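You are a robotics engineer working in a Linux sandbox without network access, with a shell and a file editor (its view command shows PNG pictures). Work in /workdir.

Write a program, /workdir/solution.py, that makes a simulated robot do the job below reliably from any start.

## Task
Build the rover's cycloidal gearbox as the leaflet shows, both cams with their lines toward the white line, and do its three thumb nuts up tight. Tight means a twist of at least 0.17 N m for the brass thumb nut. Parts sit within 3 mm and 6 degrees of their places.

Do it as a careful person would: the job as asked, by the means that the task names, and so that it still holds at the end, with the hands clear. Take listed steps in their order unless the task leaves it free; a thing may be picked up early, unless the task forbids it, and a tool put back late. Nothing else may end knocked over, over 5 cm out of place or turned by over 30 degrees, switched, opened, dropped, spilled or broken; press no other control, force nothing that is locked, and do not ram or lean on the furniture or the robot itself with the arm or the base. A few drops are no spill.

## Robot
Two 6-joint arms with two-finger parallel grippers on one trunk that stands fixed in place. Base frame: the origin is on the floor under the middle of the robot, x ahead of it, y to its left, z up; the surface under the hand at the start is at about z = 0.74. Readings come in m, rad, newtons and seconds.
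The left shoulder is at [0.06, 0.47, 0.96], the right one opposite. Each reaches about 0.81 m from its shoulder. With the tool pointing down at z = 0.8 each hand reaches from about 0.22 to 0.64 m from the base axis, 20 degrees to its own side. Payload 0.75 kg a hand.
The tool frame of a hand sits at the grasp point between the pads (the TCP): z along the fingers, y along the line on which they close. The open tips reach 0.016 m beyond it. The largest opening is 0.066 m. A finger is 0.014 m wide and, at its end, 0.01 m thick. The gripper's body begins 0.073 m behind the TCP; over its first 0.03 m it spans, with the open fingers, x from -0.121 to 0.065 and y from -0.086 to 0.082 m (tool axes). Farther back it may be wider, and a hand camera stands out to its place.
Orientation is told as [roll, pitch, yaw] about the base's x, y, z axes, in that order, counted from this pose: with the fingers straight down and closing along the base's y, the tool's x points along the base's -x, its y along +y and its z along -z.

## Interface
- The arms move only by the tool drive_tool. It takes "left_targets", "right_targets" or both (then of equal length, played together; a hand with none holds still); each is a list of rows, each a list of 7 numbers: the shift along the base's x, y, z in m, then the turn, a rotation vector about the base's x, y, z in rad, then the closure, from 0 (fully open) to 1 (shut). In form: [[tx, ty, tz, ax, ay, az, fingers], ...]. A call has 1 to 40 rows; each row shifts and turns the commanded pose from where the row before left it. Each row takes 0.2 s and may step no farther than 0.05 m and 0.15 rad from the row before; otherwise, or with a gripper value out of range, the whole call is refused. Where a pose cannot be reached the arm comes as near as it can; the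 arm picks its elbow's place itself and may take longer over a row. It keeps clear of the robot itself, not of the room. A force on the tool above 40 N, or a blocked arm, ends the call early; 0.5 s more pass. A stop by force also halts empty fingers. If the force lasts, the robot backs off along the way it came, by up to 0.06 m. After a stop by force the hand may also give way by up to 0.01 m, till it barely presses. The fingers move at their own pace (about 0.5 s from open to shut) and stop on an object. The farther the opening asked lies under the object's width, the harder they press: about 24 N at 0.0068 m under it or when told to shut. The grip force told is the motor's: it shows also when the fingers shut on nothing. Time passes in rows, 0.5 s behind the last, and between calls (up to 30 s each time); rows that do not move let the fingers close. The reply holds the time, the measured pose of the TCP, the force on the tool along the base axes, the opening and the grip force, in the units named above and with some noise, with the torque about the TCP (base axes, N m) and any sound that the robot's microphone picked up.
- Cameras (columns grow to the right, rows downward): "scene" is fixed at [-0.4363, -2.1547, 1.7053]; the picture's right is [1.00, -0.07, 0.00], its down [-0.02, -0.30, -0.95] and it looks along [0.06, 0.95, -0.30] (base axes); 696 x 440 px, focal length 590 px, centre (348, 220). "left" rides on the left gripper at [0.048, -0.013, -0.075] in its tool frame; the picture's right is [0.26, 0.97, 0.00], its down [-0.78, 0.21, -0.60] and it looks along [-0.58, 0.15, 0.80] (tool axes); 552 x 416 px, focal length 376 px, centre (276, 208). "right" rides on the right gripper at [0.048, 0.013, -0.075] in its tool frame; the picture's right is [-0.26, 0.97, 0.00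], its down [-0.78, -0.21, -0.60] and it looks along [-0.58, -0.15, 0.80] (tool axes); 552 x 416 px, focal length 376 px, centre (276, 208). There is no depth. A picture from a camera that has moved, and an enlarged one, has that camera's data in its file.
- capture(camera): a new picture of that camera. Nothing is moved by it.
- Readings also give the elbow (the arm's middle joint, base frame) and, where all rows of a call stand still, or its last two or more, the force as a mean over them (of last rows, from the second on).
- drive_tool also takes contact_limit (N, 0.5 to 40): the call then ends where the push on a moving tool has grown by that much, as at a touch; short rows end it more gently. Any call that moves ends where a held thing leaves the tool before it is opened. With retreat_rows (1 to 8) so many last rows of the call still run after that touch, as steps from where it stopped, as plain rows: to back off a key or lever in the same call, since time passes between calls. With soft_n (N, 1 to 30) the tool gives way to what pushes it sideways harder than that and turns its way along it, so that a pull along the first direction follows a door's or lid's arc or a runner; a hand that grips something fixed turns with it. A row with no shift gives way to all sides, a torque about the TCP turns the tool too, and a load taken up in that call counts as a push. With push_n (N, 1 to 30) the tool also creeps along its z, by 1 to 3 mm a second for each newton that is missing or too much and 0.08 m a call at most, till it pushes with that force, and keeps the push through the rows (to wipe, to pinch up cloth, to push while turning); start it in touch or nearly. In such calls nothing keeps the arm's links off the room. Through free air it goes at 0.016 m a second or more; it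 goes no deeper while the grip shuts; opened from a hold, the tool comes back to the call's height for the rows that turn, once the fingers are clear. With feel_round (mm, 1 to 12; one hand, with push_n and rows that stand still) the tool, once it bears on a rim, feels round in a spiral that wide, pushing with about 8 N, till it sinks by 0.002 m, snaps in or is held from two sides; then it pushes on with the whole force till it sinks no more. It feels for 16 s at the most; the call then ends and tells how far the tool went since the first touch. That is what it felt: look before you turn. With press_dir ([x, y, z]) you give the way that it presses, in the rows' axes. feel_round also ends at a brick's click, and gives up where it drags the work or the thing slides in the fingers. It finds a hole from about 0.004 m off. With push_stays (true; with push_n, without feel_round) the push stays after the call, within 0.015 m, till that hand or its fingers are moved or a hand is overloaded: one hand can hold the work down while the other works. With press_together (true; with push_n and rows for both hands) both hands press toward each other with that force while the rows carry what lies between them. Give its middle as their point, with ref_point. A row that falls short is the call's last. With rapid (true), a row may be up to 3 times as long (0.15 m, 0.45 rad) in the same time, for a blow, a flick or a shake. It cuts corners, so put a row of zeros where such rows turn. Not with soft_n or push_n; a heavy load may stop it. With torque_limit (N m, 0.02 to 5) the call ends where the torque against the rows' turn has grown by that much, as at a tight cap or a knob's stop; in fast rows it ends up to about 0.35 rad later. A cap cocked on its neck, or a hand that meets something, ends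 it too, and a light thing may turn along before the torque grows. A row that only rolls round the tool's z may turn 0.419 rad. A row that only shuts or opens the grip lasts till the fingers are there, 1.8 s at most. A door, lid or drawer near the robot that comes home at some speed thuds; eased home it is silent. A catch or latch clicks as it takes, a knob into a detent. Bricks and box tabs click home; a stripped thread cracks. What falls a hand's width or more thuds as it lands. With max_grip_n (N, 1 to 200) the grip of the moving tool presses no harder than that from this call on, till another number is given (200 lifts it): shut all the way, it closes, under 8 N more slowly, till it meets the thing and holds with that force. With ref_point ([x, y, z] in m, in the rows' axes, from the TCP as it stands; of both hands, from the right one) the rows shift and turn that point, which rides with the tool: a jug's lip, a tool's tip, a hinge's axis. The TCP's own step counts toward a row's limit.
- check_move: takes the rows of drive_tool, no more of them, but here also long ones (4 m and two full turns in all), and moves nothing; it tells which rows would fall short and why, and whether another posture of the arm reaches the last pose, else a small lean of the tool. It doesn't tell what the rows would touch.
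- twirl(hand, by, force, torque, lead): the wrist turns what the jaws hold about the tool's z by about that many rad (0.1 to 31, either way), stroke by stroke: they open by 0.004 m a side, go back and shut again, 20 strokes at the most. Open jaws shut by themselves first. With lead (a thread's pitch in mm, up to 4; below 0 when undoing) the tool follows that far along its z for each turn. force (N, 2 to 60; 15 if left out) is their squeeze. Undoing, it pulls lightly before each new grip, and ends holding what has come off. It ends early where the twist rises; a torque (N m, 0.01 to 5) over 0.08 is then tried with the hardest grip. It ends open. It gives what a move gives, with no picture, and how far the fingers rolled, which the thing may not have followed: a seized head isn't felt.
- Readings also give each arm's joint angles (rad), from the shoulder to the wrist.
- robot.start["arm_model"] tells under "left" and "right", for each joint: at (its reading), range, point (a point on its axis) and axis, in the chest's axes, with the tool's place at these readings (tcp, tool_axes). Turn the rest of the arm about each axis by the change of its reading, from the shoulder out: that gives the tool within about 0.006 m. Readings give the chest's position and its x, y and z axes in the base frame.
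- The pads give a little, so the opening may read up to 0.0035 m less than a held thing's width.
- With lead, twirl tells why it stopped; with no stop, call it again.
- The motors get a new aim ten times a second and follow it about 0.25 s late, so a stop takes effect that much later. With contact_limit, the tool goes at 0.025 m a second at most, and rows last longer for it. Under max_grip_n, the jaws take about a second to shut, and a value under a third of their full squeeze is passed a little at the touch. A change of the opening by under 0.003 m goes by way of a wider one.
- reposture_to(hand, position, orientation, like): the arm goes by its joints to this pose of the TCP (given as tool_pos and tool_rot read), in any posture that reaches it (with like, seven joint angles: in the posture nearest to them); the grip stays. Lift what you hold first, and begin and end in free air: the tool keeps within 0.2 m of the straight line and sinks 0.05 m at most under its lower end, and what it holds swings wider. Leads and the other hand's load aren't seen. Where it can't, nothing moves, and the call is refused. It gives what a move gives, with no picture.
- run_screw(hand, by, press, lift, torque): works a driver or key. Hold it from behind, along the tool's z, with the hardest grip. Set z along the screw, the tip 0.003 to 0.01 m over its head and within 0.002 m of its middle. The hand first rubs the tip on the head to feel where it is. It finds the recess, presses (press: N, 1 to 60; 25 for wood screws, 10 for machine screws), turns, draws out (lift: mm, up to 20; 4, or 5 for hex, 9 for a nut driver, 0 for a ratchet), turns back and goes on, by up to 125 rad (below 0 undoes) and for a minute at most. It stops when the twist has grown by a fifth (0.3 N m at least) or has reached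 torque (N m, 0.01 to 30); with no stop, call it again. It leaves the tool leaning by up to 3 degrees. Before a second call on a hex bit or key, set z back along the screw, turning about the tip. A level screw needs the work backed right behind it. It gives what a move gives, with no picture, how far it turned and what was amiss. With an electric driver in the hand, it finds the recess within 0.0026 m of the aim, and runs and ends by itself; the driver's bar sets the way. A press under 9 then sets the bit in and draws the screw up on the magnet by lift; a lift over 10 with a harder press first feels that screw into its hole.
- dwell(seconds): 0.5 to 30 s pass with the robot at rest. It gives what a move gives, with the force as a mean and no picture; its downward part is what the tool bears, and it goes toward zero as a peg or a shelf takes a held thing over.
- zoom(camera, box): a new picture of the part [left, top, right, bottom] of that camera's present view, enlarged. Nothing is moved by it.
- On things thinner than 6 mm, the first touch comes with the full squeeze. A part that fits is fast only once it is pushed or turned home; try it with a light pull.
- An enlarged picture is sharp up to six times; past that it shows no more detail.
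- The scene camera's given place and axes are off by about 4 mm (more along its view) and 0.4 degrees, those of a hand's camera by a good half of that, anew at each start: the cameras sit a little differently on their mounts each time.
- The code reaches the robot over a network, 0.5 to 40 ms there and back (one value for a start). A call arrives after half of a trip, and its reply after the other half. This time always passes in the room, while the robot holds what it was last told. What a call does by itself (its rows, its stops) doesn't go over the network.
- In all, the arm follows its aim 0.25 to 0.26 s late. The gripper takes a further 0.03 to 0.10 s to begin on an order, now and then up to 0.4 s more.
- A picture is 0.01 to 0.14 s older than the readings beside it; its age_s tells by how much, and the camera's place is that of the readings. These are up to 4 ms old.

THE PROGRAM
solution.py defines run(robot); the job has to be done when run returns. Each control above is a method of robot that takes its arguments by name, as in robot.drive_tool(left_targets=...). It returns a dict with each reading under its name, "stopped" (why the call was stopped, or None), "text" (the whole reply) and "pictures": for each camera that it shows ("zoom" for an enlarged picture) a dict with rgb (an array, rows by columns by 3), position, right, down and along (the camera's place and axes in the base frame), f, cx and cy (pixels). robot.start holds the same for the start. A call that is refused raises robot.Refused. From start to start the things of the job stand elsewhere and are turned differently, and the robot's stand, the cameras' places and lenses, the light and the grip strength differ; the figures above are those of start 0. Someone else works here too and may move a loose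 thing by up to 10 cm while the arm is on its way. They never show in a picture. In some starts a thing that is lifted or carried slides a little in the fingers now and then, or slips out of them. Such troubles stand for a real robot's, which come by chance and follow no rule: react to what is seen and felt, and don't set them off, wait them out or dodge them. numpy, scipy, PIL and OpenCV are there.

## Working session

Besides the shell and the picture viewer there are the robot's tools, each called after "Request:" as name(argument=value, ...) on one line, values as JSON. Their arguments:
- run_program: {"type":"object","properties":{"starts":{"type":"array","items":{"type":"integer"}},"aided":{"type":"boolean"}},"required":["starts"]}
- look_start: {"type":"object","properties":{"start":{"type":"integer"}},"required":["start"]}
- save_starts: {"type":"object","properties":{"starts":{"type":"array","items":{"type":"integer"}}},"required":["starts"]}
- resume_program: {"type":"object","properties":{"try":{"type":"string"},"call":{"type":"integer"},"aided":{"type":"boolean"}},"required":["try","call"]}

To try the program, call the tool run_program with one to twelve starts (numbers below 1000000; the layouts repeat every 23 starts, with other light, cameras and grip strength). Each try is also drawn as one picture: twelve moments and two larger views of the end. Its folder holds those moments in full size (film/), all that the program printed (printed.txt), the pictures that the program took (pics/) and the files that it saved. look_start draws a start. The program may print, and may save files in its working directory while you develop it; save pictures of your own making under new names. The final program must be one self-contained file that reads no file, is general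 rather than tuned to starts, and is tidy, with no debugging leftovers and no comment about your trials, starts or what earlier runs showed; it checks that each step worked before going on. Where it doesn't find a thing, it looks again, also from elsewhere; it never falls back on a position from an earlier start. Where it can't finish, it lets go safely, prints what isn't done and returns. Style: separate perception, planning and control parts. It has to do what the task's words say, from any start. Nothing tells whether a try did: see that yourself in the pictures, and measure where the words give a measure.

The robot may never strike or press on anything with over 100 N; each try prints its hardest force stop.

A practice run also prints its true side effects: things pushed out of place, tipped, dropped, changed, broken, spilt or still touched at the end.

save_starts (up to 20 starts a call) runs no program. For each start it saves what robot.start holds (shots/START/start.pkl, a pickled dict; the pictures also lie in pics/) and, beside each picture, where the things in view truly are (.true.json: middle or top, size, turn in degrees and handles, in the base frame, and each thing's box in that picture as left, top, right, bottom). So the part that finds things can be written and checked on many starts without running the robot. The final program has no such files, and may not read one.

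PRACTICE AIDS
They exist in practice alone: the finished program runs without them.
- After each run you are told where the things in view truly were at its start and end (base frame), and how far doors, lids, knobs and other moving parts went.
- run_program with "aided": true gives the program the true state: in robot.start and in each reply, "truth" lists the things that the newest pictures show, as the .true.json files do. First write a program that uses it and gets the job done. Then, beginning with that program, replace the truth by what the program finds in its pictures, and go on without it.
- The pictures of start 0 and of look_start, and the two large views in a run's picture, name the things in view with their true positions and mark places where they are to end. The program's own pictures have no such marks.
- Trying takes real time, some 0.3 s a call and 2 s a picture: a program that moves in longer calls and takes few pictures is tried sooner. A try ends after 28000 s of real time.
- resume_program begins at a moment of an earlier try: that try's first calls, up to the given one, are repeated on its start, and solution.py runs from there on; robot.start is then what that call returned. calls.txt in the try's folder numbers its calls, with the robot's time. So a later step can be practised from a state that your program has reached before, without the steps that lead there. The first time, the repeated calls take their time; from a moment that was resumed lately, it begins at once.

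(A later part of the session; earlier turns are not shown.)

```bash
cd /workdir; cat src/22_parts.py src/24_kinds.py src/30_fit.py
```

```text
PLATE_Z = TABLE_Z + 56.0
ECCENTRIC = 2.5
LAYER = 8.0
PINS = polar(38.0, np.arange(7) * TURN / 7)
STUDS = polar(60.0, 30 * DEG + np.arange(3) * TURN / 3)
DRIVE_HOLES = polar(20.0, np.arange(6) * TURN / 6)
SHOULDER_Z, STUD_TOP = 22.4, 43.9
TIP_X, TIP_Z = 3.6, 15.6


def d_outline(radius, flat, x=0.0):
    outline = ring(radius, step=0.5)
    return np.c_[np.minimum(outline[:, 0], flat) + x, outline[:, 1]]


def bar(x0, x1, half):
    return np.array([[x0, -half], [x1, -half], [x1, half], [x0, half]])


def housing_shape():
    """The plate with its shaft, pins and studs. The origin is the shaft's foot; x runs along the white line."""
    shape = Shape(70, 0.25)
    shape.solid(shape.r < 68.6, -7.4, 0)
    shape.circle(68.95, -0.6)
    shape.circle(68.95, -7.4, weight=0.6)
    shape.polygon(bar(5.9, 28.0, 1.05), 0.1, weight=2)
    for at in PINS:
        shape.solid(np.hypot(shape.x - at[0], shape.y - at[1]) < 2.8, 0, 20.6)
        shape.barrel(3, 0, 19.8, at)
        shape.circle(3, 0, at, 0.7)
        shape.circle(3, 19.9, at)
    for at in STUDS:
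        distance = np.hypot(shape.x - at[0], shape.y - at[1])
        shape.solid(distance < 5.8, 0, SHOULDER_Z - 0.4)
        shape.solid(distance < 2.75, 0, STUD_TOP - 0.4)
        shape.barrel(6, 0, SHOULDER_Z - 0.5, at)
        shape.circle(6, 0, at, 0.7)
        shape.circle(6, SHOULDER_Z - 0.5, at)
        shape.barrel(2.92, SHOULDER_Z, STUD_TOP - 1, at)
        shape.circle(2.05, STUD_TOP, at, 0.6)
    shaft = d_outline(4, 2.55)
    shape.solid(shape.within(shaft), 0, 15.2)
    shape.curve(shaft, 0, 0.7)
    shape.curve(shaft, 15.15)
    shape.barrel(4, 0, 15, weight=0.5)
    return shape


def stand_shape():
    """The foot and the motor under the housing's plate, in the housing's frame."""
    shape = Shape(130, 1.0)
    shape.solid((abs(shape.x) < 88) & (abs(shape.y) < 83), -56, -46)
    shape.solid((shape.x > 0) & (shape.x < 116) & (abs(shape.y - 25) < 22), -50, -12)
    return shape


def cam_shape(hole_x, line_from):
    shape, hole = Shape(8.7, 0.1), d_outline(4.3, 2.82, hole_x)
    shape.solid((shape.r < 8.5) & ~ndimage.binary_dilation(shape.within(hole), iterations=3), 0, LAYER)
    shape.circle(8.6, LAYER, step=0.5)
    shape.circle(8.6, 0, step=0.5)
    shape.barrel(8.6, 0, LAYER)
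    shape.curve(hole, LAYER)
    shape.polygon(bar(line_from, 8.15, 0.8), LAYER + 0.1, step=0.5)
    return shape


def bearing_shape():
    shape = Shape(12.7, 0.1)
    shape.solid((shape.r < 12.45) & (shape.r > 9.0), 0.8, LAYER - 0.85)
    shape.solid((shape.r < 11.7) & (shape.r > 9.8), 0, LAYER)
    for radius, z, weight in ((12.55, 7.15, 0.6), (12.55, 0.7, 0.6), (10.0, 8, 1), (11.45, 8, 1), (8.87, 7.2, 0.6), (8.87, 0.8, 0.6)):
        shape.circle(radius, z, weight=weight, step=0.6)
    shape.barrel(12.55, 0.8, 7.2)
    return shape


def disc_shape(valley):
    """A six-lobed cycloid with a valley at this angle; the drive holes begin on x."""
    t = np.linspace(0, TURN, 264, endpoint=False)
    path, normal = 38 * np.exp(1j * t) - ECCENTRIC * np.exp(7j * t), 38 * np.exp(1j * t) - 7 * ECCENTRIC * np.exp(7j * t)
    rim = (path - 8.4 * normal / abs(normal)) * np.exp(1j * valley)
    shape, outline = Shape(32.2, 0.15), np.c_[rim.real, rim.imag]
    body = shape.within(outline) & (shape.r > 13.0)
    for z in (0, LAYER):
        shape.curve(outline, z)
        shape.circle(12.85, z)
        for at in DRIVE_HOLES:
            shape.circle(5.4, z, at, 1 if z else 0.5)
            body &= np.hypot(shape.x - at[0], shape.y - at[1]) > 5.55
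    shape.solid(body, 0, LAYER)
    return shape


def roller_shape():
    shape = Shape(8.1, 0.1)
    shape.solid((shape.r < 7.9) & (shape.r > 3.4), 1.4, 20.5)
    shape.solid((shape.r < 6.4) & (shape.r > 4.4), 0, 22)
    for radius, z, weight in ((8, 20.5, 1), (8, 1.4, 1), (6.5, 22, 0.6), (4.3, 22, 0.6), (3.3, 21, 1.3)):
        shape.circle(radius, z, weight=weight, step=0.5)
    shape.barrel(8, 1.5, 20.5)
    return shape


def hub_shape():
    shape, hexagon = Shape(25.7, 0.15), polar(10.9, np.arange(6) * TURN / 6)
    shape.solid(shape.r < 25.35, 14.9, 18.7)
    shape.solid(shape.r < 12.7, 14.9, 28.7)
    shape.solid(shape.within(hexagon), 14.9, 45.6)
    for radius, z, weight in ((25.5, 14.9, 1), (25.5, 18.75, 1), (24.85, 19.4, 0.5), (12.85, 19.4, 0.6), (12.85, 28.7, 0.7)):
        shape.circle(radius, z, weight=weight)
    shape.barrel(12.85, 19.4, 28.7)
    shape.polygon(hexagon * 0.955, 46, 2)
    for corner in hexagon:
        shape.line((*corner, 31), (*corner, 45))
    for at in DRIVE_HOLES:
        shape.solid(np.hypot(shape.x - at[0], shape.y - at[1]) < 2.35, 0.3, 15)
        shape.barrel(2.5, 1.5, 15, at, 1.5)
    return shape


def cover_shape():
    """Two rings and three arms; the first arm lies along x."""
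    shape = Shape(69.2, 0.25)
    body = (shape.r < 46.9) & (shape.r > 34.3) | (shape.r < 23.4)
    for angle in np.arange(3) * TURN / 3:
        turn = rot(UP * angle)[:2, :2]
        u, v = (turn[0, k] * shape.x + turn[1, k] * shape.y for k in (0, 1))
        body = (body | (np.hypot(u - np.clip(u, 0, 60), v) < 8.8)) & (np.hypot(u - 60, v) > 3.7)
        for z in (0, LAYER):
            shape.circle(3.5, z, turn @ [60, 0], 1.5 if z else 0.5)
            shape.curve((polar(9, np.linspace(-1.5, 1.5, 34)) + [60, 0]) @ turn.T, z, keep=slice(1, -1))
            for side, (start, end) in itertools.product((-9, 9), ((23, 32), (47.5, 59))):
                shape.line((*turn @ [start, side], z), (*turn @ [end, side], z))
            for radius, gap in ((47.15, 0.21), (34.05, 0.29), (23.6, 0.42)):
                shape.curve(polar(radius, angle + np.linspace(gap, TURN / 3 - gap, int(radius * 2))), z, keep=slice(1, -1))
    shape.circle(14.6, 0)
    shape.circle(14.6, LAYER)
    shape.solid(body & (shape.r > 14.85), 0, LAYER)
    return shape


def nut_shape():
    shape = Shape(12.5, 0.1)
    shape.solid((shape.r < 11.8) & (shape.r > 3.45), 5.5, 15)
    shape.solid((shape.r < 11.2) & (shape.r > 3.45), 5.5, 16)
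    shape.solid((shape.r < 6.5) & (shape.r > 3.45), 0, 16)
    shape.circle(11.3, 16, step=0.5)
    shape.circle(3.3, 16, weight=1.5, step=0.4)
    shape.circle(12.1, 5.5, weight=0.4)
    shape.barrel(12.2, 6.5, 15, weight=0.5)
    return shape


def finger_corners(opening, side, depth):
    """The corners of one wedge-shaped finger in the tool frame, from its tip back by depth."""
    return np.array([[x, side * (opening / 2 + y), TIP_Z - d] for d in (0, depth)
                     for x in (TIP_X - 5 - 0.348 * d, TIP_X + 5 + 0.198 * d) for y in (0.05 + 0.094 * d, 1.7 + 0.442 * d)])


def finger_outline(opening, eye):
    """The edges of both fingers' ends that stand against the background."""
    shape = Shape(1)
    shape.solid(shape.r < 0.3, -0.1, 0.1)
    for side in (-1, 1):
        corners = finger_corners(opening, side, 22)
        rays = corners - eye
        hull = cv2.convexHull((rays[:, :2] / rays[:, 2:]).astype(np.float32), returnPoints=False).ravel()
        for a, b in zip(hull, np.roll(hull, -1)):
            if min(a, b) < 4:
                shape.line(corners[a], corners[b], 2 if max(a, b) < 4 else 1)
    return shape


def plate_outline():
    shape = Shape(1)
    shape.solid(shape.r < 0.3, -0.1, 0.1)
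    shape.circle(68.95, -0.6)
    return shape


HOUSING, STAND, PLATE = housing_shape(), stand_shape(), plate_outline()


@dataclass(eq=False)
class Kind:
    """A kind of part. It looks the same when turned by period (0 if round)."""
    name: str
    count: int
    shape: Shape
    period: float
    face: float         # the height of the face that it is found by
    rings: tuple        # the radii of that face's round edges
    tint: tuple         # that face's log red over green, blue over green and green, all over the table's
    tint_spread: tuple

    def __post_init__(self):
        flat = ndimage.binary_erosion(abs(self.shape.high - self.face) < 0.8, iterations=int(0.6 / self.shape.cell))
        spots = np.c_[self.shape.x[flat], self.shape.y[flat], self.shape.high[flat]]
        self.face_points = spots[np.linspace(0, len(spots) - 1, 150).astype(int)]


GOLD_CAM = Kind("gold cam", 1, cam_shape(-ECCENTRIC, 0.7), TURN, 8, (8.6,), (0.24, -0.6, -0.35), (0.2, 0.42, 0.75))
RED_CAM = Kind("red cam", 1, cam_shape(ECCENTRIC, 5.8), TURN, 8, (8.6,), (1.25, 0.06, -1.3), (0.7, 0.25, 0.8))
BEARING = Kind("ball bearing", 2, bearing_shape(), 0, 8, (8.9, 12.4), (0.04, -0.04, -0.42), (0.14, 0.14, 0.6))
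ORANGE_DISC = Kind("orange disc", 1, disc_shape(0.0), TURN / 6, 8, (12.85, 31), (0.52, -1.0, -0.25), (0.33, 0.6, 0.45))
BLUE_DISC = Kind("blue disc", 1, disc_shape(TURN / 12), TURN / 6, 8, (12.85, 31), (-0.52, 0.52, -0.43), (0.35, 0.3, 0.45))
ROLLER = Kind("roller", 7, roller_shape(), 0, 22, (3.4, 7.7), (0, 0, 0.35), (0.1, 0.1, 0.27))
HUB = Kind("output hub", 1, hub_shape(), TURN / 6, 18.7, (25.3,), (0.01, 0.01, -0.05), (0.12, 0.13, 0.7))
COVER = Kind("cover", 1, cover_shape(), TURN / 3, 8, (14.6, 23.6, 34, 47.1), (-0.78, -0.24, -0.07), (0.48, 0.22, 0.45))
NUT = Kind("thumb nut", 3, nut_shape(), 0, 16, (3.3, 11.5), (0.26, -0.72, -0.15), (0.22, 0.42, 0.7))
KINDS = (GOLD_CAM, RED_CAM, BEARING, ORANGE_DISC, BLUE_DISC, ROLLER, HUB, COVER, NUT)


@dataclass(eq=False)
class Part:
    kind: Kind
    pose: np.ndarray
    score: float = 0.0
    placed: bool = False


# ======================================================================================
# Perception: fitting a shape's edges to pictures
# ======================================================================================

class Picture:
    """A picture with its lens data; free marks the pixels that no finger covers."""

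    def __init__(self, data):
        self.rgb = np.ascontiguousarray(data["rgb"])
        self.f = float(data["f"])
        self.centre = np.array([data["cx"], data["cy"]], float) - 0.5
        self.smooth = cv2.GaussianBlur(self.rgb.astype(np.float32), (0, 0), 0.8)
        self.size = np.array(self.rgb.shape[1::-1])
        self.free = np.ones(self.rgb.shape[:2], bool)
        dx, dy = (cv2.Sobel(self.smooth, cv2.CV_32F, *order, scale=1 / 8) for order in ((1, 0), (0, 1)))
        self.slopes = np.array([dot(dx, dx), dot(dx, dy), dot(dy, dy)])
        self.grain = 0.6 + 2.0 * float(np.percentile(length(dx[::3, ::3]), 35))
        self.maps = {}

    def mask_fingers(self, opening, mount, margin):
        covered = np.zeros(self.free.shape, np.uint8)
        for side in (-1, 1):
            corners = self.project(apply(inverse(mount), finger_corners(opening, side, 76)))
            cv2.fillConvexPoly(covered, cv2.convexHull(np.round(corners).astype(np.int32)), 1)
        self.free = cv2.distanceTransform(1 - covered, cv2.DIST_L2, 3) > margin

    def project(self, points):
        return points[..., :2] / np.maximum(points[..., 2:], 1.0) * self.f + self.centre

    def rays(self, pixels):
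        flat = (np.asarray(pixels, float) - self.centre) / self.f
        return np.concatenate([flat, np.ones_like(flat[..., :1])], -1)

    def shows(self, pixels, margin=3):
        inside = ((pixels > margin) & (pixels < self.size - 1 - margin)).all(-1)
        whole = np.clip(np.round(pixels), 0, self.size - 1).astype(int)
        return inside & self.free[whole[..., 1], whole[..., 0]]

    def colours(self, pixels):
        grid = np.asarray(pixels, np.float32)
        flat = cv2.remap(self.smooth, grid.reshape(-1, grid.shape[-2], 2), None, cv2.INTER_LINEAR, borderMode=cv2.BORDER_REPLICATE)
        return flat.reshape(grid.shape[:-1] + (3,))

    def edge_maps(self, blur):
        """For eight directions of an edge's normal, how clearly such an edge shows at each pixel."""
        if blur not in self.maps:
            cos, sin = polar(1, np.arange(8) * np.pi / 8).T.astype(np.float32)
            across = np.sqrt(abs(np.tensordot(np.c_[cos * cos, 2 * cos * sin, sin * sin], self.slopes, 1)))
            clear = np.maximum(across - np.roll(across, 4, 0), 0)
            self.maps = {blur: np.array([cv2.GaussianBlur(each / (each + 2 * self.grain), (0, 0), blur) * self.free for each in clear])}
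        return self.maps[blur]


@dataclass
class Fit:
    pose: np.ndarray
    information: np.ndarray     # what the pictures alone tell, as an inverse covariance of a nudge
    score: float                # the share of the edges in view that were found
    count: int                  # how many edge points were in view


class Trace:
    """The edge points of a shape that one picture can show."""

    def __init__(self, shape, pose, picture, camera, others=(), most=4000):
        self.picture, self.to_camera = picture, inverse(camera)
        eye = apply(inverse(pose), camera[:3, 3])
        self.points, self.tangents, self.weights = shape.edges_from(eye)
        self.index = np.arange(len(self.points))
        pixels, _, depth = self.at(pose)
        stride = np.maximum(1, np.round(2.5 * depth / (0.8 * picture.f)))
        self.keep(picture.shows(pixels) & (depth > 20) & (self.index % stride == 0))
        self.keep(slice(None, None, 1 + len(self.points) // most))
        self.keep(~shape.hides(self.points, eye))
        for other, place in others:
            points, viewer = apply(inverse(place) @ pose, self.points), apply(inverse(place), camera[:3, 3])
            hidden = other.hides(points, viewer)
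            for side in (inverse(place) @ camera)[:3, :2].T:
                hidden |= other.hides(points + 0.5 * side, viewer) | other.hides(points - 0.5 * side, viewer)
            self.keep(~hidden)

    def keep(self, which):
        self.points, self.tangents, self.weights, self.index = (
            a[which] for a in (self.points, self.tangents, self.weights, self.index))

    def at(self, pose):
        """Pixels, unit normals and depths of the points."""
        seen = self.to_camera @ pose
        points = apply(seen, self.points)
        pixels = self.picture.project(points)
        way = self.picture.project(points + 0.05 * self.tangents @ seen[:3, :3].T) - pixels
        return pixels, way[:, ::-1] * [1, -1] / np.maximum(length(way), 1e-9)[:, None], points[:, 2]

    def match(self, pose, width):
        """Finds for each point the likeliest edge along its normal, some width pixels from it at most."""
        pixels, self.normals, _ = self.at(pose)
        offsets = np.arange(-np.ceil(2 * width) - 1.5, np.ceil(2 * width) + 2, 0.5)
        profile = self.picture.colours(pixels[:, None] + offsets[:, None] * self.normals[:, None])
        slope, offsets = length(profile[:, 2:] - profile[:, :-2]), offsets[1:-1]
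        middle = slope[:, 1:-1]
        clear = middle / (middle + 2 * self.picture.grain)
        merit = ((middle >= slope[:, :-2]) & (middle > slope[:, 2:])) * clear * np.exp(-0.5 * (offsets[1:-1] / width) ** 2)
        rows, best = np.arange(len(pixels)), merit.argmax(1)
        before, peak, after = (slope[rows, best + k] for k in range(3))
        fine = np.clip(0.5 * (before - after) / np.minimum(before - 2 * peak + after, -1e-6), -0.5, 0.5)
        self.found = pixels + (offsets[best + 1] + 0.5 * fine)[:, None] * self.normals
        self.clear = np.clip((peak / self.picture.grain - 0.8) / 1.5, 0, 1) * (merit[rows, best] > 0)

    def linearise(self, pose):
        """Each point's distance in pixels to its edge, and how a nudge of the pose moves the point."""
        arms = self.points @ pose[:3, :3].T
        points = apply(self.to_camera, arms + pose[:3, 3])
        gaps = ((self.found - self.picture.project(points)) * self.normals).sum(1)
        pull = np.c_[self.normals, -(self.normals * points[:, :2]).sum(1) / points[:, 2]] * self.picture.f / points[:, 2:]
        pull = pull @ self.to_camera[:3, :3]
        return gaps, np.c_[pull, np.cross(arms, pull)]


def spread(shift, height=None, lean=DEG, yaw=DEG):
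    """The inverse covariance of a nudge, from standard deviations."""
    return np.diag(1 / np.array([shift, shift, shift if height is None else height, lean, lean, yaw], float) ** 2)


def fit_shape(shape, pose, views, prior, others=(), widths=(3, 2, 1.3, 1), expected=None):
    """Refines a pose on (picture, camera pose) views. The prior holds it to the expected pose."""
    expected = pose if expected is None else expected
    information, found, total, count = np.zeros((6, 6)), 0.0, 0.0, 0
    for number, width in enumerate(widths):
        if number in (0, len(widths) - 2):
            traces = [Trace(shape, pose, picture, camera, others) for picture, camera in views]
            traces = [trace for trace in traces if len(trace.points) > 5]
        if not traces:
            return Fit(pose, np.zeros((6, 6)), 0.0, 0)
        for trace in traces:
            trace.match(pose, width)
        for _ in range(3):
            information, pull, found, total, count = np.zeros((6, 6)), np.zeros(6), 0.0, 0.0, 0
            for trace in traces:
                gaps, rates = trace.linearise(pose)
                weights = trace.weights * trace.clear / (1 + (gaps / (0.6 * width)) ** 2) ** 2
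                weights *= 4 / (1 + weights.sum() / 100)
                information += rates.T @ (rates * weights[:, None])
                pull += rates.T @ (gaps * weights)
                found += (trace.weights * trace.clear * (abs(gaps) < 1.1)).sum()
                total, count = total + trace.weights.sum(), count + len(gaps)
            pose = nudged(pose, np.linalg.solve(information + prior, pull - prior @ difference(pose, expected)))
    return Fit(pose, information, found / total, count)


def about_z(angles):
    return np.outer(angles, UP)


def leans(step, count):
    ticks = np.arange(-count, count + 1)
    return np.array([(x * step, y * step, 0) for x in ticks for y in ticks if np.hypot(x, y) < count + 0.5])


def search_shape(shape, pose, view, reach, turns=((0.0, 0.0, 0.0),), others=(), level=True):
    """The pose, shifted by up to reach and turned by one of the rotation vectors, whose edges show best.

    It shifts level with the table, or else across the line of sight."""
    picture, camera = view
    scale = picture.f / length(pose[:3, 3] - camera[:3, 3])
    step = max(1, int(reach * scale / 24))
    maps = picture.edge_maps(0.6 + 0.6 * step)
    ticks = np.arange(-int(reach * scale / step), int(reach * scale / step) + 1) * step
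    shifts = np.array([s for s in itertools.product(ticks, ticks) if np.hypot(*s) <= ticks[-1] + 0.5])
    best = (-1.0, pose, np.zeros(2))
    for turn in np.asarray(turns, float):
        turned = pose @ pose_of(matrix=rot(turn))
        trace = Trace(shape, turned, picture, camera, others, most=600)
        if len(trace.points) > 5:
            pixels, normals, _ = trace.at(turned)
            bins = np.round(np.arctan2(normals[:, 1], normals[:, 0]) / np.pi * 8).astype(int) % 8
            where = np.clip(np.round(pixels).astype(int)[None] + shifts[:, None], 0, picture.size - 1)
            scores = maps[bins, where[..., 1], where[..., 0]] @ trace.weights / (trace.weights.sum() + 5)
            scores *= 1 - 0.15 * (length(shifts) / max(ticks[-1], 1)) ** 2
            if scores.max() > best[0]:
                best = (scores.max(), turned, shifts[scores.argmax()])
    score, pose, shift = best
    anchor = apply(pose, UP * max(shape.top, 0) * 0.7)
    local = apply(inverse(camera), anchor)
    ray = camera[:3, :3] @ picture.rays(picture.project(local) + shift)
    depth = (anchor[2] - camera[2, 3]) / ray[2] if level else local[2]
    return shifted(pose, camera[:3, 3] + ray * depth - anchor), score
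```

```bash
cd /workdir; cat src/32_find.py src/34_parts_find.py src/36_calibration.py src/40_linkage.py src/42_room.py
```

```text
# ======================================================================================
# Perception: finding things
# ======================================================================================

class TopView:
    """The edges that a view shows, laid out on a level plane."""

    def __init__(self, view, z, cell, reach=520.0):
        picture, camera = view
        self.z, self.cell = z, cell
        rim = [(u, v) for u in np.linspace(0, picture.size[0], 9) for v in np.linspace(0, picture.size[1], 9)]
        rays = picture.rays(rim) @ camera[:3, :3].T
        depths = np.minimum((z - camera[2, 3]) / np.minimum(rays[:, 2], -1e-3), reach / length(rays))
        spots = camera[:2, 3] + rays[:, :2] * depths[:, None]
        self.corner = spots.min(0)
        x, y = np.meshgrid(*(np.arange(a, b + 4 * cell, cell) for a, b in zip(self.corner, spots.max(0))))
        points = apply(inverse(camera), np.dstack([x, y, np.full_like(x, z)]))
        pixels = picture.project(points)
        self.seen = (picture.shows(pixels) & (points[..., 2] > 20) & (length(points) < reach)).astype(np.float32)
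        colours = cv2.GaussianBlur(picture.colours(pixels), (0, 0), 0.6)
        dx, dy = (cv2.Sobel(colours, cv2.CV_32F, *order, scale=1 / 8) for order in ((1, 0), (0, 1)))
        doubled = np.dstack([(dx * dx - dy * dy).sum(2), 2 * (dx * dy).sum(2)])
        strength = np.sqrt(length(doubled)) + 1e-6
        self.edges = doubled * (self.seen / strength / (strength + 2 * picture.grain))[..., None]

    def rings(self, radii, least, most=12):
        """Scores and places of the spots round which concentric edges of these radii show best."""
        half = int(max(radii) / self.cell) + 3
        x, y = np.meshgrid(*[np.arange(-half, half + 1, dtype=np.float32)] * 2)
        weight = sum(np.exp(-0.5 * ((np.hypot(x, y) - r / self.cell) / 0.7) ** 2) / np.sqrt(r) for r in radii)
        weight, angle = weight / weight.sum(), 2 * np.arctan2(y, x)
        total, seen = (sum(cv2.filter2D(layer, -1, kernel, borderType=cv2.BORDER_CONSTANT) for layer, kernel in pairs) for pairs in (
            ((self.edges[..., 0], weight * np.cos(angle)), (self.edges[..., 1], weight * np.sin(angle))), ((self.seen, weight),)))
        scores = total / np.maximum(seen, 0.75)
        rows, columns = np.nonzero((scores > least) & (scores == ndimage.maximum_filter(scores, int(9 / self.cell) | 1)))
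        peaks = [(scores[r, c], self.corner + self.cell * np.array([c, r])) for r, c in zip(rows, columns)]
        return sorted(peaks, key=lambda peak: -peak[0])[:most]


def colours_on(view, pose, points):
    """The colours at points of a thing, and which of them the picture shows."""
    picture, camera = view
    pixels = picture.project(apply(inverse(camera) @ pose, points))
    return picture.colours(pixels), picture.shows(pixels)


def white_line_yaw(view, pose):
    yaws = np.arange(0, TURN, DEG)
    strips = [[apply(pose_of(yaw=yaw), [(x, y, 0) for x in range(8, 28)]) for yaw in yaws] for y in (-3, 0, 3)]
    left, middle, right = (colours_on(view, pose, strip)[0].sum(2) for strip in strips)
    return yaws[np.percentile(middle - np.maximum(left, right), 30, axis=1).argmax()]


def find_housing(view):
    """The housing's fit in a view whose camera pose may be some degrees off, or None."""
    for _, xy in TopView(view, PLATE_Z, 2.5).rings([69], 0.1, 2):
        pose = fit_shape(PLATE, pose_of((*xy, PLATE_Z)), [view], spread(30, 30, 0.3 * DEG, 0.01), widths=(8, 6, 4, 3, 2)).pose
        pose = pose @ pose_of(yaw=white_line_yaw(view, pose))
        for turns in (leans(2 * DEG, 4), about_z(np.arange(-4, 5) * 1.5 * DEG), leans(DEG, 1)):
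            pose = search_shape(HOUSING, pose, view, 5, turns, level=False)[0]
        fit = fit_shape(HOUSING, pose, [view], spread(30, 30, 5 * DEG, 5 * DEG), widths=(3, 3, 2, 2, 1.3, 1))
        if fit.score > 0.66 and fit.count > 300:
            return fit
    return None


def track_housing(view, pose, roughly):
    """The housing's fit near the pose where it is expected, or None."""
    pose = search_shape(HOUSING, pose, view, 25 if roughly else 8, about_z(np.arange(-2, 3) * 2 * DEG if roughly else [0.0]), level=False)[0]
    fit = fit_shape(HOUSING, pose, [view], spread(10, 10, 2 * DEG, 2 * DEG), widths=(4, 3, 2, 2, 1.3, 1))
    return fit if fit.score > 0.66 else None


def find_fingers(picture, opening, mount):
    """The fit of the tool frame to the fingers in a picture, told in the tool frame that the mount gives."""
    shape = finger_outline(opening, mount[:3, 3])
    picture.free[:] = True
    pose = search_shape(shape, np.eye(4), (picture, mount), 7, level=False)[0]
    return fit_shape(shape, pose, [(picture, mount)], spread(5, 5, DEG, DEG), widths=(6, 4, 3, 2, 1.3, 1))


ON_TABLE = spread(10, 0.7, 0.3 * DEG, 20 * DEG)
NEAR_TABLE = spread(10, 0.12, 0.3 * DEG, 20 * DEG)


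def has_tint(kind, pose, view):
    """Whether the part's face has its kind's colour, measured against the table round it."""
    around = ring(kind.shape.radius + 9, step=3)
    face, shown = colours_on(view, pose, kind.face_points)
    table, table_shown = colours_on(view, pose, np.c_[around, np.zeros(len(around))])
    if shown.sum() < 20 or table_shown.sum() < 5:
        return False
    red, green, blue = np.log((np.median(face[shown], 0) + 12) / (np.median(table[table_shown], 0) + 12))
    return (abs(np.array([red - green, blue - green, green]) - kind.tint) < kind.tint_spread).all()


def merit(fit):
    return fit.score * fit.count / (fit.count + 15)


def fit_on_table(kind, pose, view, others, reach, any_yaw=True, prior=ON_TABLE):
    """The fit of a part that stands on the table within reach of a pose."""
    steps = int(kind.period * kind.shape.radius / (2.5 if kind.period < TURN else 1.2)) if any_yaw else 0
    turns = about_z(np.linspace(0, kind.period, steps, endpoint=False) if steps else [0.0])
    pose = search_shape(kind.shape, pose, view, reach, turns, others)[0]
    return fit_shape(kind.shape, pose, [view], prior, others, widths=(2, 1.5, 1.2, 1))


def turned_about(pose, point, turn):
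    return pose_of(point, rot(turn)) @ shifted(pose, -point)


def yaw_trials(kind):
    """Small turns about a part's axis that are worth a separate try."""
    return np.array([0, -1, 1, -2, 2]) * {0: 0, TURN: 6 * DEG}.get(kind.period, 2.5 * DEG) if kind.period else [0.0]


def fit_near_table(kind, pose, view, others, reach):
    """The fit of a part on the table from close by; beyond a reach of some mm, it may be turned any way."""
    first = fit_on_table(kind, pose, view, others, reach, reach > 5, NEAR_TABLE)
    starts = [first.pose @ pose_of(yaw=yaw) for yaw in yaw_trials(kind)] if first.score < 0.9 else []
    return max([first] + [fit_shape(kind.shape, start, [view], NEAR_TABLE, others) for start in starts], key=merit)


def fit_held(kind, held, view):
    """The fit of a part in the fingers, where it may have slid. The camera's pose and the result are in the tool frame."""
    kept = fit_shape(kind.shape, held, [view], spread(0.3, 0.3, 0.5 * DEG, 0.5 * DEG))
    if kept.score > 0.92:
        return kept
    pads = UP * 10
    lever = np.eye(6)
    lever[:3, 3:] = np.cross(np.eye(3), pads - held[:3, 3]).T
    loose = lever.T @ np.diag(np.array([2, 0.4, 1.2, 0.7 * DEG, 2.5 * DEG, 3 * DEG]) ** -2.0) @ lever
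    trials = [turned_about(held, pads, [0, pitch * DEG, 0]) for pitch in (0, -4, 4, -9, 9, -15, 15, -22, 22, -30, 30)]
    trials += [held @ pose_of(yaw=yaw) for yaw in yaw_trials(kind)[1:]]
    found = [(*search_shape(kind.shape, trial, view, 5, level=False), trial) for trial in trials]
    fits = [fit_shape(kind.shape, pose, [view], loose, expected=trial) for pose, _, trial in sorted(found, key=lambda each: -each[1])[:4]]
    fits.append(fit_shape(kind.shape, held, [view], loose, widths=(7, 5, 3, 2, 1.3, 1)))
    best = max(fits, key=lambda fit: merit(fit) - 0.3 * length(difference(fit.pose, held)[3:]))
    return best if merit(best) > merit(kept) + 0.04 else kept


def fit_at_seat(kind, seat, views, others):
    """The fit of a part that is centred on its seat, but may stand too high, lean or be turned."""
    starts = [shifted(seat, UP * height) for height in (0, 2.5, 5, 8, 12, 16, 21) if height < 2.2 * kind.shape.top]
    starts += [seat @ pose_of(yaw=yaw) for yaw in yaw_trials(kind)[1:]]
    prior = spread(0.4, 1.5, 2 * DEG, 10 * DEG)
    return max((fit_shape(kind.shape, start, views, prior, others, (4, 3, 2, 1.3, 1)) for start in starts), key=merit)


def spot_parts(view, kinds, housing):
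    """The parts of these kinds that one view seems to show on the table."""
    tops, found = {face: TopView(view, TABLE_Z + face, 1.0, 480) for face in {kind.face for kind in kinds}}, []
    for kind in kinds:
        for _, xy in tops[kind.face].rings(kind.rings, 0.12, 10):
            pose = pose_of((*xy, TABLE_Z))
            if in_work_area(pose, housing) and not hidden_by_housing(pose, view, housing) and has_tint(kind, pose, view):
                fit = fit_on_table(kind, pose, view, (), 3)
                if fit.score > 0.45 and has_tint(kind, fit.pose, view):
                    found.append(Part(kind, fit.pose, fit.score))
    return found


def in_work_area(pose, housing):
    x, y = pose[:2, 3] - housing[:2, 3]
    return -215 < x < 300 and abs(y) < 595 and STAND.room(apply(inverse(housing), pose[:3, 3])) > 3


def hidden_by_housing(pose, view, housing):
    shares = np.linspace(0, 1, 60)[:, None]
    sight = apply(inverse(housing), pose[:3, 3] + UP * 8 + shares * (view[1][:3, 3] - pose[:3, 3]))
    return ((length(sight[:, :2]) < 68) & (sight[:, 2] < 0)).any()


def merge_sightings(sightings, known):
    """The parts that sightings from several views agree on best, as far as the known parts leave room for them."""
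    groups = []
    for part in sorted(sightings, key=lambda part: -part.score):
        group = next((g for g in groups if g[0].kind is part.kind and length(g[0].pose[:2, 3] - part.pose[:2, 3]) < 12), None)
        groups.append([part]) if group is None else group.append(part)
    parts = list(known)
    for group in sorted(groups, key=lambda g: -g[0].score - 0.3 * sum(max(part.score - 0.62, 0) for part in g[1:4])):
        best = group[0]
        wanted = sum(part.kind is best.kind for part in parts) < best.kind.count
        overlaps = any(length(part.pose[:2, 3] - best.pose[:2, 3]) < part.kind.shape.radius * 0.7 + best.kind.shape.radius * 0.7 + 8 for part in parts)
        if wanted and not overlaps and best.score > 0.6:
            best.pose[:2, 3] = np.median([part.pose[:2, 3] for part in group[:4]], 0)
            parts.append(Part(best.kind, pose_of((*best.pose[:2, 3], TABLE_Z), yaw=yaw_of(best.pose)), best.score))
    return parts


# ======================================================================================
# Perception: where the hands and their cameras truly are
# ======================================================================================

class Calibration:
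    """Finds the arms' joint offsets, the cameras' mounts and the housing's place from sightings.

    The unknowns are six offsets and a nudge of the mount for each arm, then the housing's x, y and yaw."""

    def __init__(self, arms):
        self.arms, self.sightings = list(arms), []
        self.values = np.zeros(27)
        self.prior = 1 / np.r_[np.tile([0.02, 0.025, 0.025, 0.06, 0.06, 0.06, 2.5, 2.5, 2.5, 0.006, 0.006, 0.006], 2), 1e4, 1e4, 1e2] ** 2
        self.housing = None

    def add_fingers(self, arm, fit):
        self._add(arm, None, inverse(arm.mount) @ fit.pose, fit, spread(0.1, lean=0.003, yaw=0.003))

    def add_housing(self, arm, camera, fit):
        if self.housing is None:
            self.values[24:] = (*fit.pose[:2, 3], yaw_of(fit.pose))
        self._add(arm, arm.joints, inverse(camera) @ fit.pose, fit, spread(0.3, lean=0.003, yaw=0.002))

    def _add(self, arm, joints, seen, fit, floor):
        information = np.linalg.inv(np.linalg.inv(fit.information + 1e-9 * floor) + np.linalg.inv(floor))
        self.sightings.append((arm, joints, seen, information))
        for _ in range(3):
            normal, pull = np.diag(self.prior), -self.prior * self.values
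            for sighting in self.sightings:
                miss, rates = self._miss(*sighting[:3])
                weight = sighting[3] / (1 + miss @ sighting[3] @ miss / 30)
                normal, pull = normal + rates.T @ weight @ rates, pull - rates.T @ weight @ miss
            self.values += np.linalg.solve(normal, pull)
        for number, each in enumerate(self.arms):
            each.offsets, each.mount = self.values[12 * number:][:6].copy(), nudged(each.given_mount, self.values[12 * number + 6:][:6])
        if any(sighting[1] is not None for sighting in self.sightings):
            self.housing = pose_of((*self.values[24:26], PLATE_Z), yaw=self.values[26])

    def _miss(self, arm, joints, seen):
        """How far a sighting lies from where the unknowns put it, and how they change that."""
        first, rates = 12 * self.arms.index(arm), np.zeros((6, 27))
        tool, jacobian, true = np.eye(4), np.zeros((6, 6)), np.eye(4)
        if joints is not None:
            tool, jacobian = arm.linkage.forward(joints + self.values[first:first + 6])
            true = pose_of((*self.values[24:26], PLATE_Z), yaw=self.values[26])
            rates[[0, 1, 5], [24, 25, 26]] = -1
        camera = tool @ nudged(arm.given_mount, self.values[first + 6:first + 12])
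        pose = camera @ seen
        for columns, twists, origin in ((first, jacobian, tool), (first + 6, np.kron(np.eye(2), tool[:3, :3]), camera)):
            rates[:, columns:columns + 6] = twists
            rates[:3, columns:columns + 6] += np.cross(twists[3:].T, pose[:3, 3] - origin[:3, 3]).T
        return difference(pose, true), rates


# ======================================================================================
# Planning: an arm's reach
# ======================================================================================

FINGERS_DOWN = np.diag([-1.0, 1.0, -1.0])
MOVING_JOINTS = [0, 1, 3, 4, 5, 6]
WAIST, SHOULDER, ELBOW, FOREARM, WRIST, ROLL = range(6)
MAX_OPENING = 66.0
MAX_STRETCH = 592.0


def hand_turn(heading, tilt, roll=0.0):
    """The tool's axes with its tip tilted toward a heading; without roll, the camera is on the low side."""
    return rot(UP * heading) @ rot([0, -tilt, 0]) @ rot(UP * roll) @ FINGERS_DOWN


class Linkage:
    """The arm's kinematics, from the model that the robot tells."""

    def __init__(self, model, chest):
        self.rest = np.array(model["at"])[MOVING_JOINTS]
        self.limits = np.array(model["range"])[MOVING_JOINTS]
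        self.points = apply(chest, np.array(model["point"])[MOVING_JOINTS] * 1000)
        axes = np.array(model["axis"])[MOVING_JOINTS] @ chest[:3, :3].T
        self.axes = axes / length(axes)[:, None]
        self.tool = chest @ pose_of(np.array(model["tcp"]) * 1000, rot(rotvec(np.array(model["tool_axes"], float).T)))
        self.shoulder = self.points[SHOULDER]
        self.hand_length = length(self.tool[:3, 3] - self.points[WRIST])

    def forward(self, joints):
        """The tool's pose and its Jacobian."""
        turn, shift, axes, points = np.eye(3), np.zeros(3), np.empty((6, 3)), np.empty((6, 3))
        for k in range(6):
            axes[k], points[k] = turn @ self.axes[k], turn @ self.points[k] + shift
            turn = turn @ rot(self.axes[k] * (joints[k] - self.rest[k]))
            shift = points[k] - turn @ self.points[k]
        pose = pose_of(shift, turn) @ self.tool
        return pose, np.vstack([np.cross(axes, pose[:3, 3] - points).T, axes.T])

    def solve(self, pose, joints):
        """The joint angles for a pose, found from the given ones on; None where there are none."""
        joints, scale = np.array(joints, float), np.array([1, 1, 1, 200, 200, 200.0])
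        for _ in range(30):
            reached, jacobian = self.forward(joints)
            miss, jacobian = difference(pose, reached) * scale, jacobian * scale[:, None]
            if abs(miss).max() < 0.005:
                return joints
            step = np.linalg.solve(jacobian.T @ jacobian + 0.5 * np.eye(6), jacobian.T @ miss)
            joints += step * min(1, 0.4 / abs(step).max())
        return None

    def posture(self, pose, stretch=MAX_STRETCH):
        """Joint angles for a pose with the elbow up, well clear of limits and singular postures; else None."""
        if not 200 < self.stretch(pose) < stretch:
            return None
        joints = np.array([self.rest[WAIST], 0.4, 1.4, 0, 1.2, 0])
        joints[WAIST] += np.sign(self.axes[WAIST, 2]) * wrap(self.bearing(self.wrist(pose)) - self.bearing(self.points[WRIST]))
        joints[ROLL] = np.sign(self.axes[ROLL] @ self.tool[:3, 2]) * yaw_of(inverse(self.forward(joints)[0]) @ pose)
        joints = self.solve(pose, joints)
        if joints is None:
            return None
        joints[ROLL] = wrap(joints[ROLL])
        within = (joints > self.limits[:, 0] + 0.17) & (joints < self.limits[:, 1] - 0.17)
        return joints if within.all() and joints[WRIST] > 0.35 and abs(joints[FOREARM]) < 1.2 else None

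    def strain(self, poses, reach=MAX_STRETCH):
        """How awkward each of many poses is for the arm; infinite where it cannot take the pose."""
        wrist = self.wrist(poses) - self.shoulder
        stretch, flat = length(wrist), length(wrist[..., :2])
        upper, fore = length(self.points[ELBOW] - self.shoulder), length(self.points[WRIST] - self.points[ELBOW])
        pitch = np.arctan2(wrist[..., 2], flat) - np.arccos(np.clip((stretch ** 2 + fore ** 2 - upper ** 2) / (2 * stretch * fore), -1, 1))
        out = wrist * [1, 1, 0] / flat[..., None]
        forearm = out * np.cos(pitch)[..., None] + UP * np.sin(pitch)[..., None]
        hinge = np.cross(forearm, poses[..., :3, 2])
        bend = np.arctan2(length(hinge), dot(forearm, poses[..., :3, 2]))
        twist, roll = (np.arccos(np.clip(dot(hinge, axis) / length(hinge), -1, 1)) for axis in (np.cross(UP, out), poses[..., :3, 1]))
        possible = (stretch < reach) & (stretch > 230) & (flat > 150) & (bend > 0.45) & (bend < 1.95) & (twist < 1.1) & (roll < 2.8)
        return np.where(possible, (np.maximum(stretch - 550, 0) / 60) ** 2 + 0.4 * twist ** 2 + 0.3 * (roll / 2.8) ** 4, np.inf)

    def wrist(self, pose):
        return pose[..., :3, 3] - self.hand_length * pose[..., :3, 2]

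    def stretch(self, pose):
        return length(self.wrist(pose) - self.shoulder)

    def bearing(self, point):
        return np.arctan2(point[1] - self.shoulder[1], point[0] - self.shoulder[0])

    def sag(self, joints):
        """How far gravity bends each joint from its command."""
        pose, jacobian = self.forward(joints)
        return -3.6e-5 * (jacobian[2] + np.cross(jacobian[3:].T, -110 * pose[:3, 2])[:, 2])


# ======================================================================================
# Planning: the room that the hand has
# ======================================================================================

DECK_X, DECK_Z = 179.0, 836.0
PAD_HALF, FINGER_END = 7.0, 16.0


def outline_points(corners, step):
    return np.vstack([np.linspace(a, b, int(length(b - a) / step) + 1, endpoint=False) for a, b in zip(corners, np.roll(corners, -1, 0))])


def hand_points():
    """Points on the shut hand, how far each moves with the opening, and the gap that each should keep."""
    groups = []
    for side in (-1, 1):
        groups.append((np.array([(x, side * 5, FINGER_END) for x in (-3.5, 0, 3.5)]), side / 2, 1.2))
        for depth in (0, 3, 6, 9, 12, 16, 20, 24, 29, 34, 40, 47, 55, 65, 75, 85):
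            x0, x1, thick = (-PAD_HALF, PAD_HALF, 10) if depth < 34 else (min(-15, -0.33 * depth), max(15, 0.28 * depth), max(25, 0.45 * depth))
            corners = np.c_[bar(x0, x1, thick / 2) + (0, side * thick / 2), np.full(4, FINGER_END - depth)]
            groups.append((outline_points(corners, max(3.6, depth / 9)), side / 2, max(1.2, depth / 16)))
    for x0, x1, half, z0, z1 in ((-19, 19, 77, -73, -98), (19, 62, 26, -70, -98), (-121, -40, 28, -90, -135), (-35, 35, 30, -115, -135)):
        groups += [(outline_points(np.c_[bar(x0, x1, half), np.full(4, z)], 9), 0, 6) for z in np.linspace(z0, z1, 3)]
    groups += [(np.c_[ring(42, step=18), np.full(14, z)], 0, 8) for z in range(-150, -240, -25)]
    return tuple(np.concatenate([np.broadcast_to(group[k], group[0].shape[:None if k == 0 else 1]) for group in groups]) for k in range(3))


HAND_POINTS, HAND_SPREAD, HAND_GAPS = hand_points()


class Bench:
    """What is known to stand on the table."""

    def __init__(self):
        self.housing, self.parts = None, []

    def bodies(self, without=None):
        return [(HOUSING, self.housing)] + [(part.kind.shape, part.pose) for part in self.parts if part is not without]

    def loose(self, kind):
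        return [part for part in self.parts if part.kind is kind and not part.placed]

    def room(self, tools, openings, without=None, reach=0.0, slack=0.0):
        """For each tool pose, the least share that the hand keeps of the gaps it should keep, beyond some slack.

        The leaflet leans back from a line behind the housing, and stands behind x = reach at least."""
        local = HAND_POINTS + np.multiply.outer(np.broadcast_to(openings, len(tools)), np.outer(HAND_SPREAD, [0, 1, 0]))
        points = local @ tools[:, :3, :3].transpose(0, 2, 1) + tools[:, None, :3, 3] - np.outer((HAND_GAPS - 1.2) / 3, UP)
        height = points[..., 2] - TABLE_Z
        gaps = np.minimum(3 * height, 0.88 * (max(self.housing[0, 3] + 178, reach) + 0.53 * height - points[..., 0]))
        gaps = np.minimum(gaps, np.maximum(points[..., 0] - DECK_X, points[..., 2] - DECK_Z))
        for shape, pose in [(STAND, self.housing), *self.bodies(without)]:
            near = points[..., 2] < pose[2, 3] + shape.top + 8
            near[near] = length(points[near][:, :2] - pose[:2, 3]) < shape.radius + 20
            gaps[near] = np.minimum(gaps[near], shape.room(apply(inverse(pose), points[near])))
        return ((gaps - slack) / HAND_GAPS).min(1)

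    def free_spots(self, part):
        """Places on the table where the part could stand well clear of all else."""
        radius = part.kind.shape.radius
        spots = self.housing[:2, 3] + list(itertools.product(range(-165, 130, 30), range(-330, 331, 30)))
        x, y = (spots - self.housing[:2, 3]).T
        clear = (x > radius - 190) & (x < 150 - radius)
        clear &= STAND.room(apply(inverse(self.housing), np.c_[spots, np.full(len(spots), TABLE_Z)])) > radius + 22
        for other in self.parts:
            if other is not part:
                clear &= length(spots - other.pose[:2, 3]) > radius + other.kind.shape.radius + 22
        return spots[clear]
```

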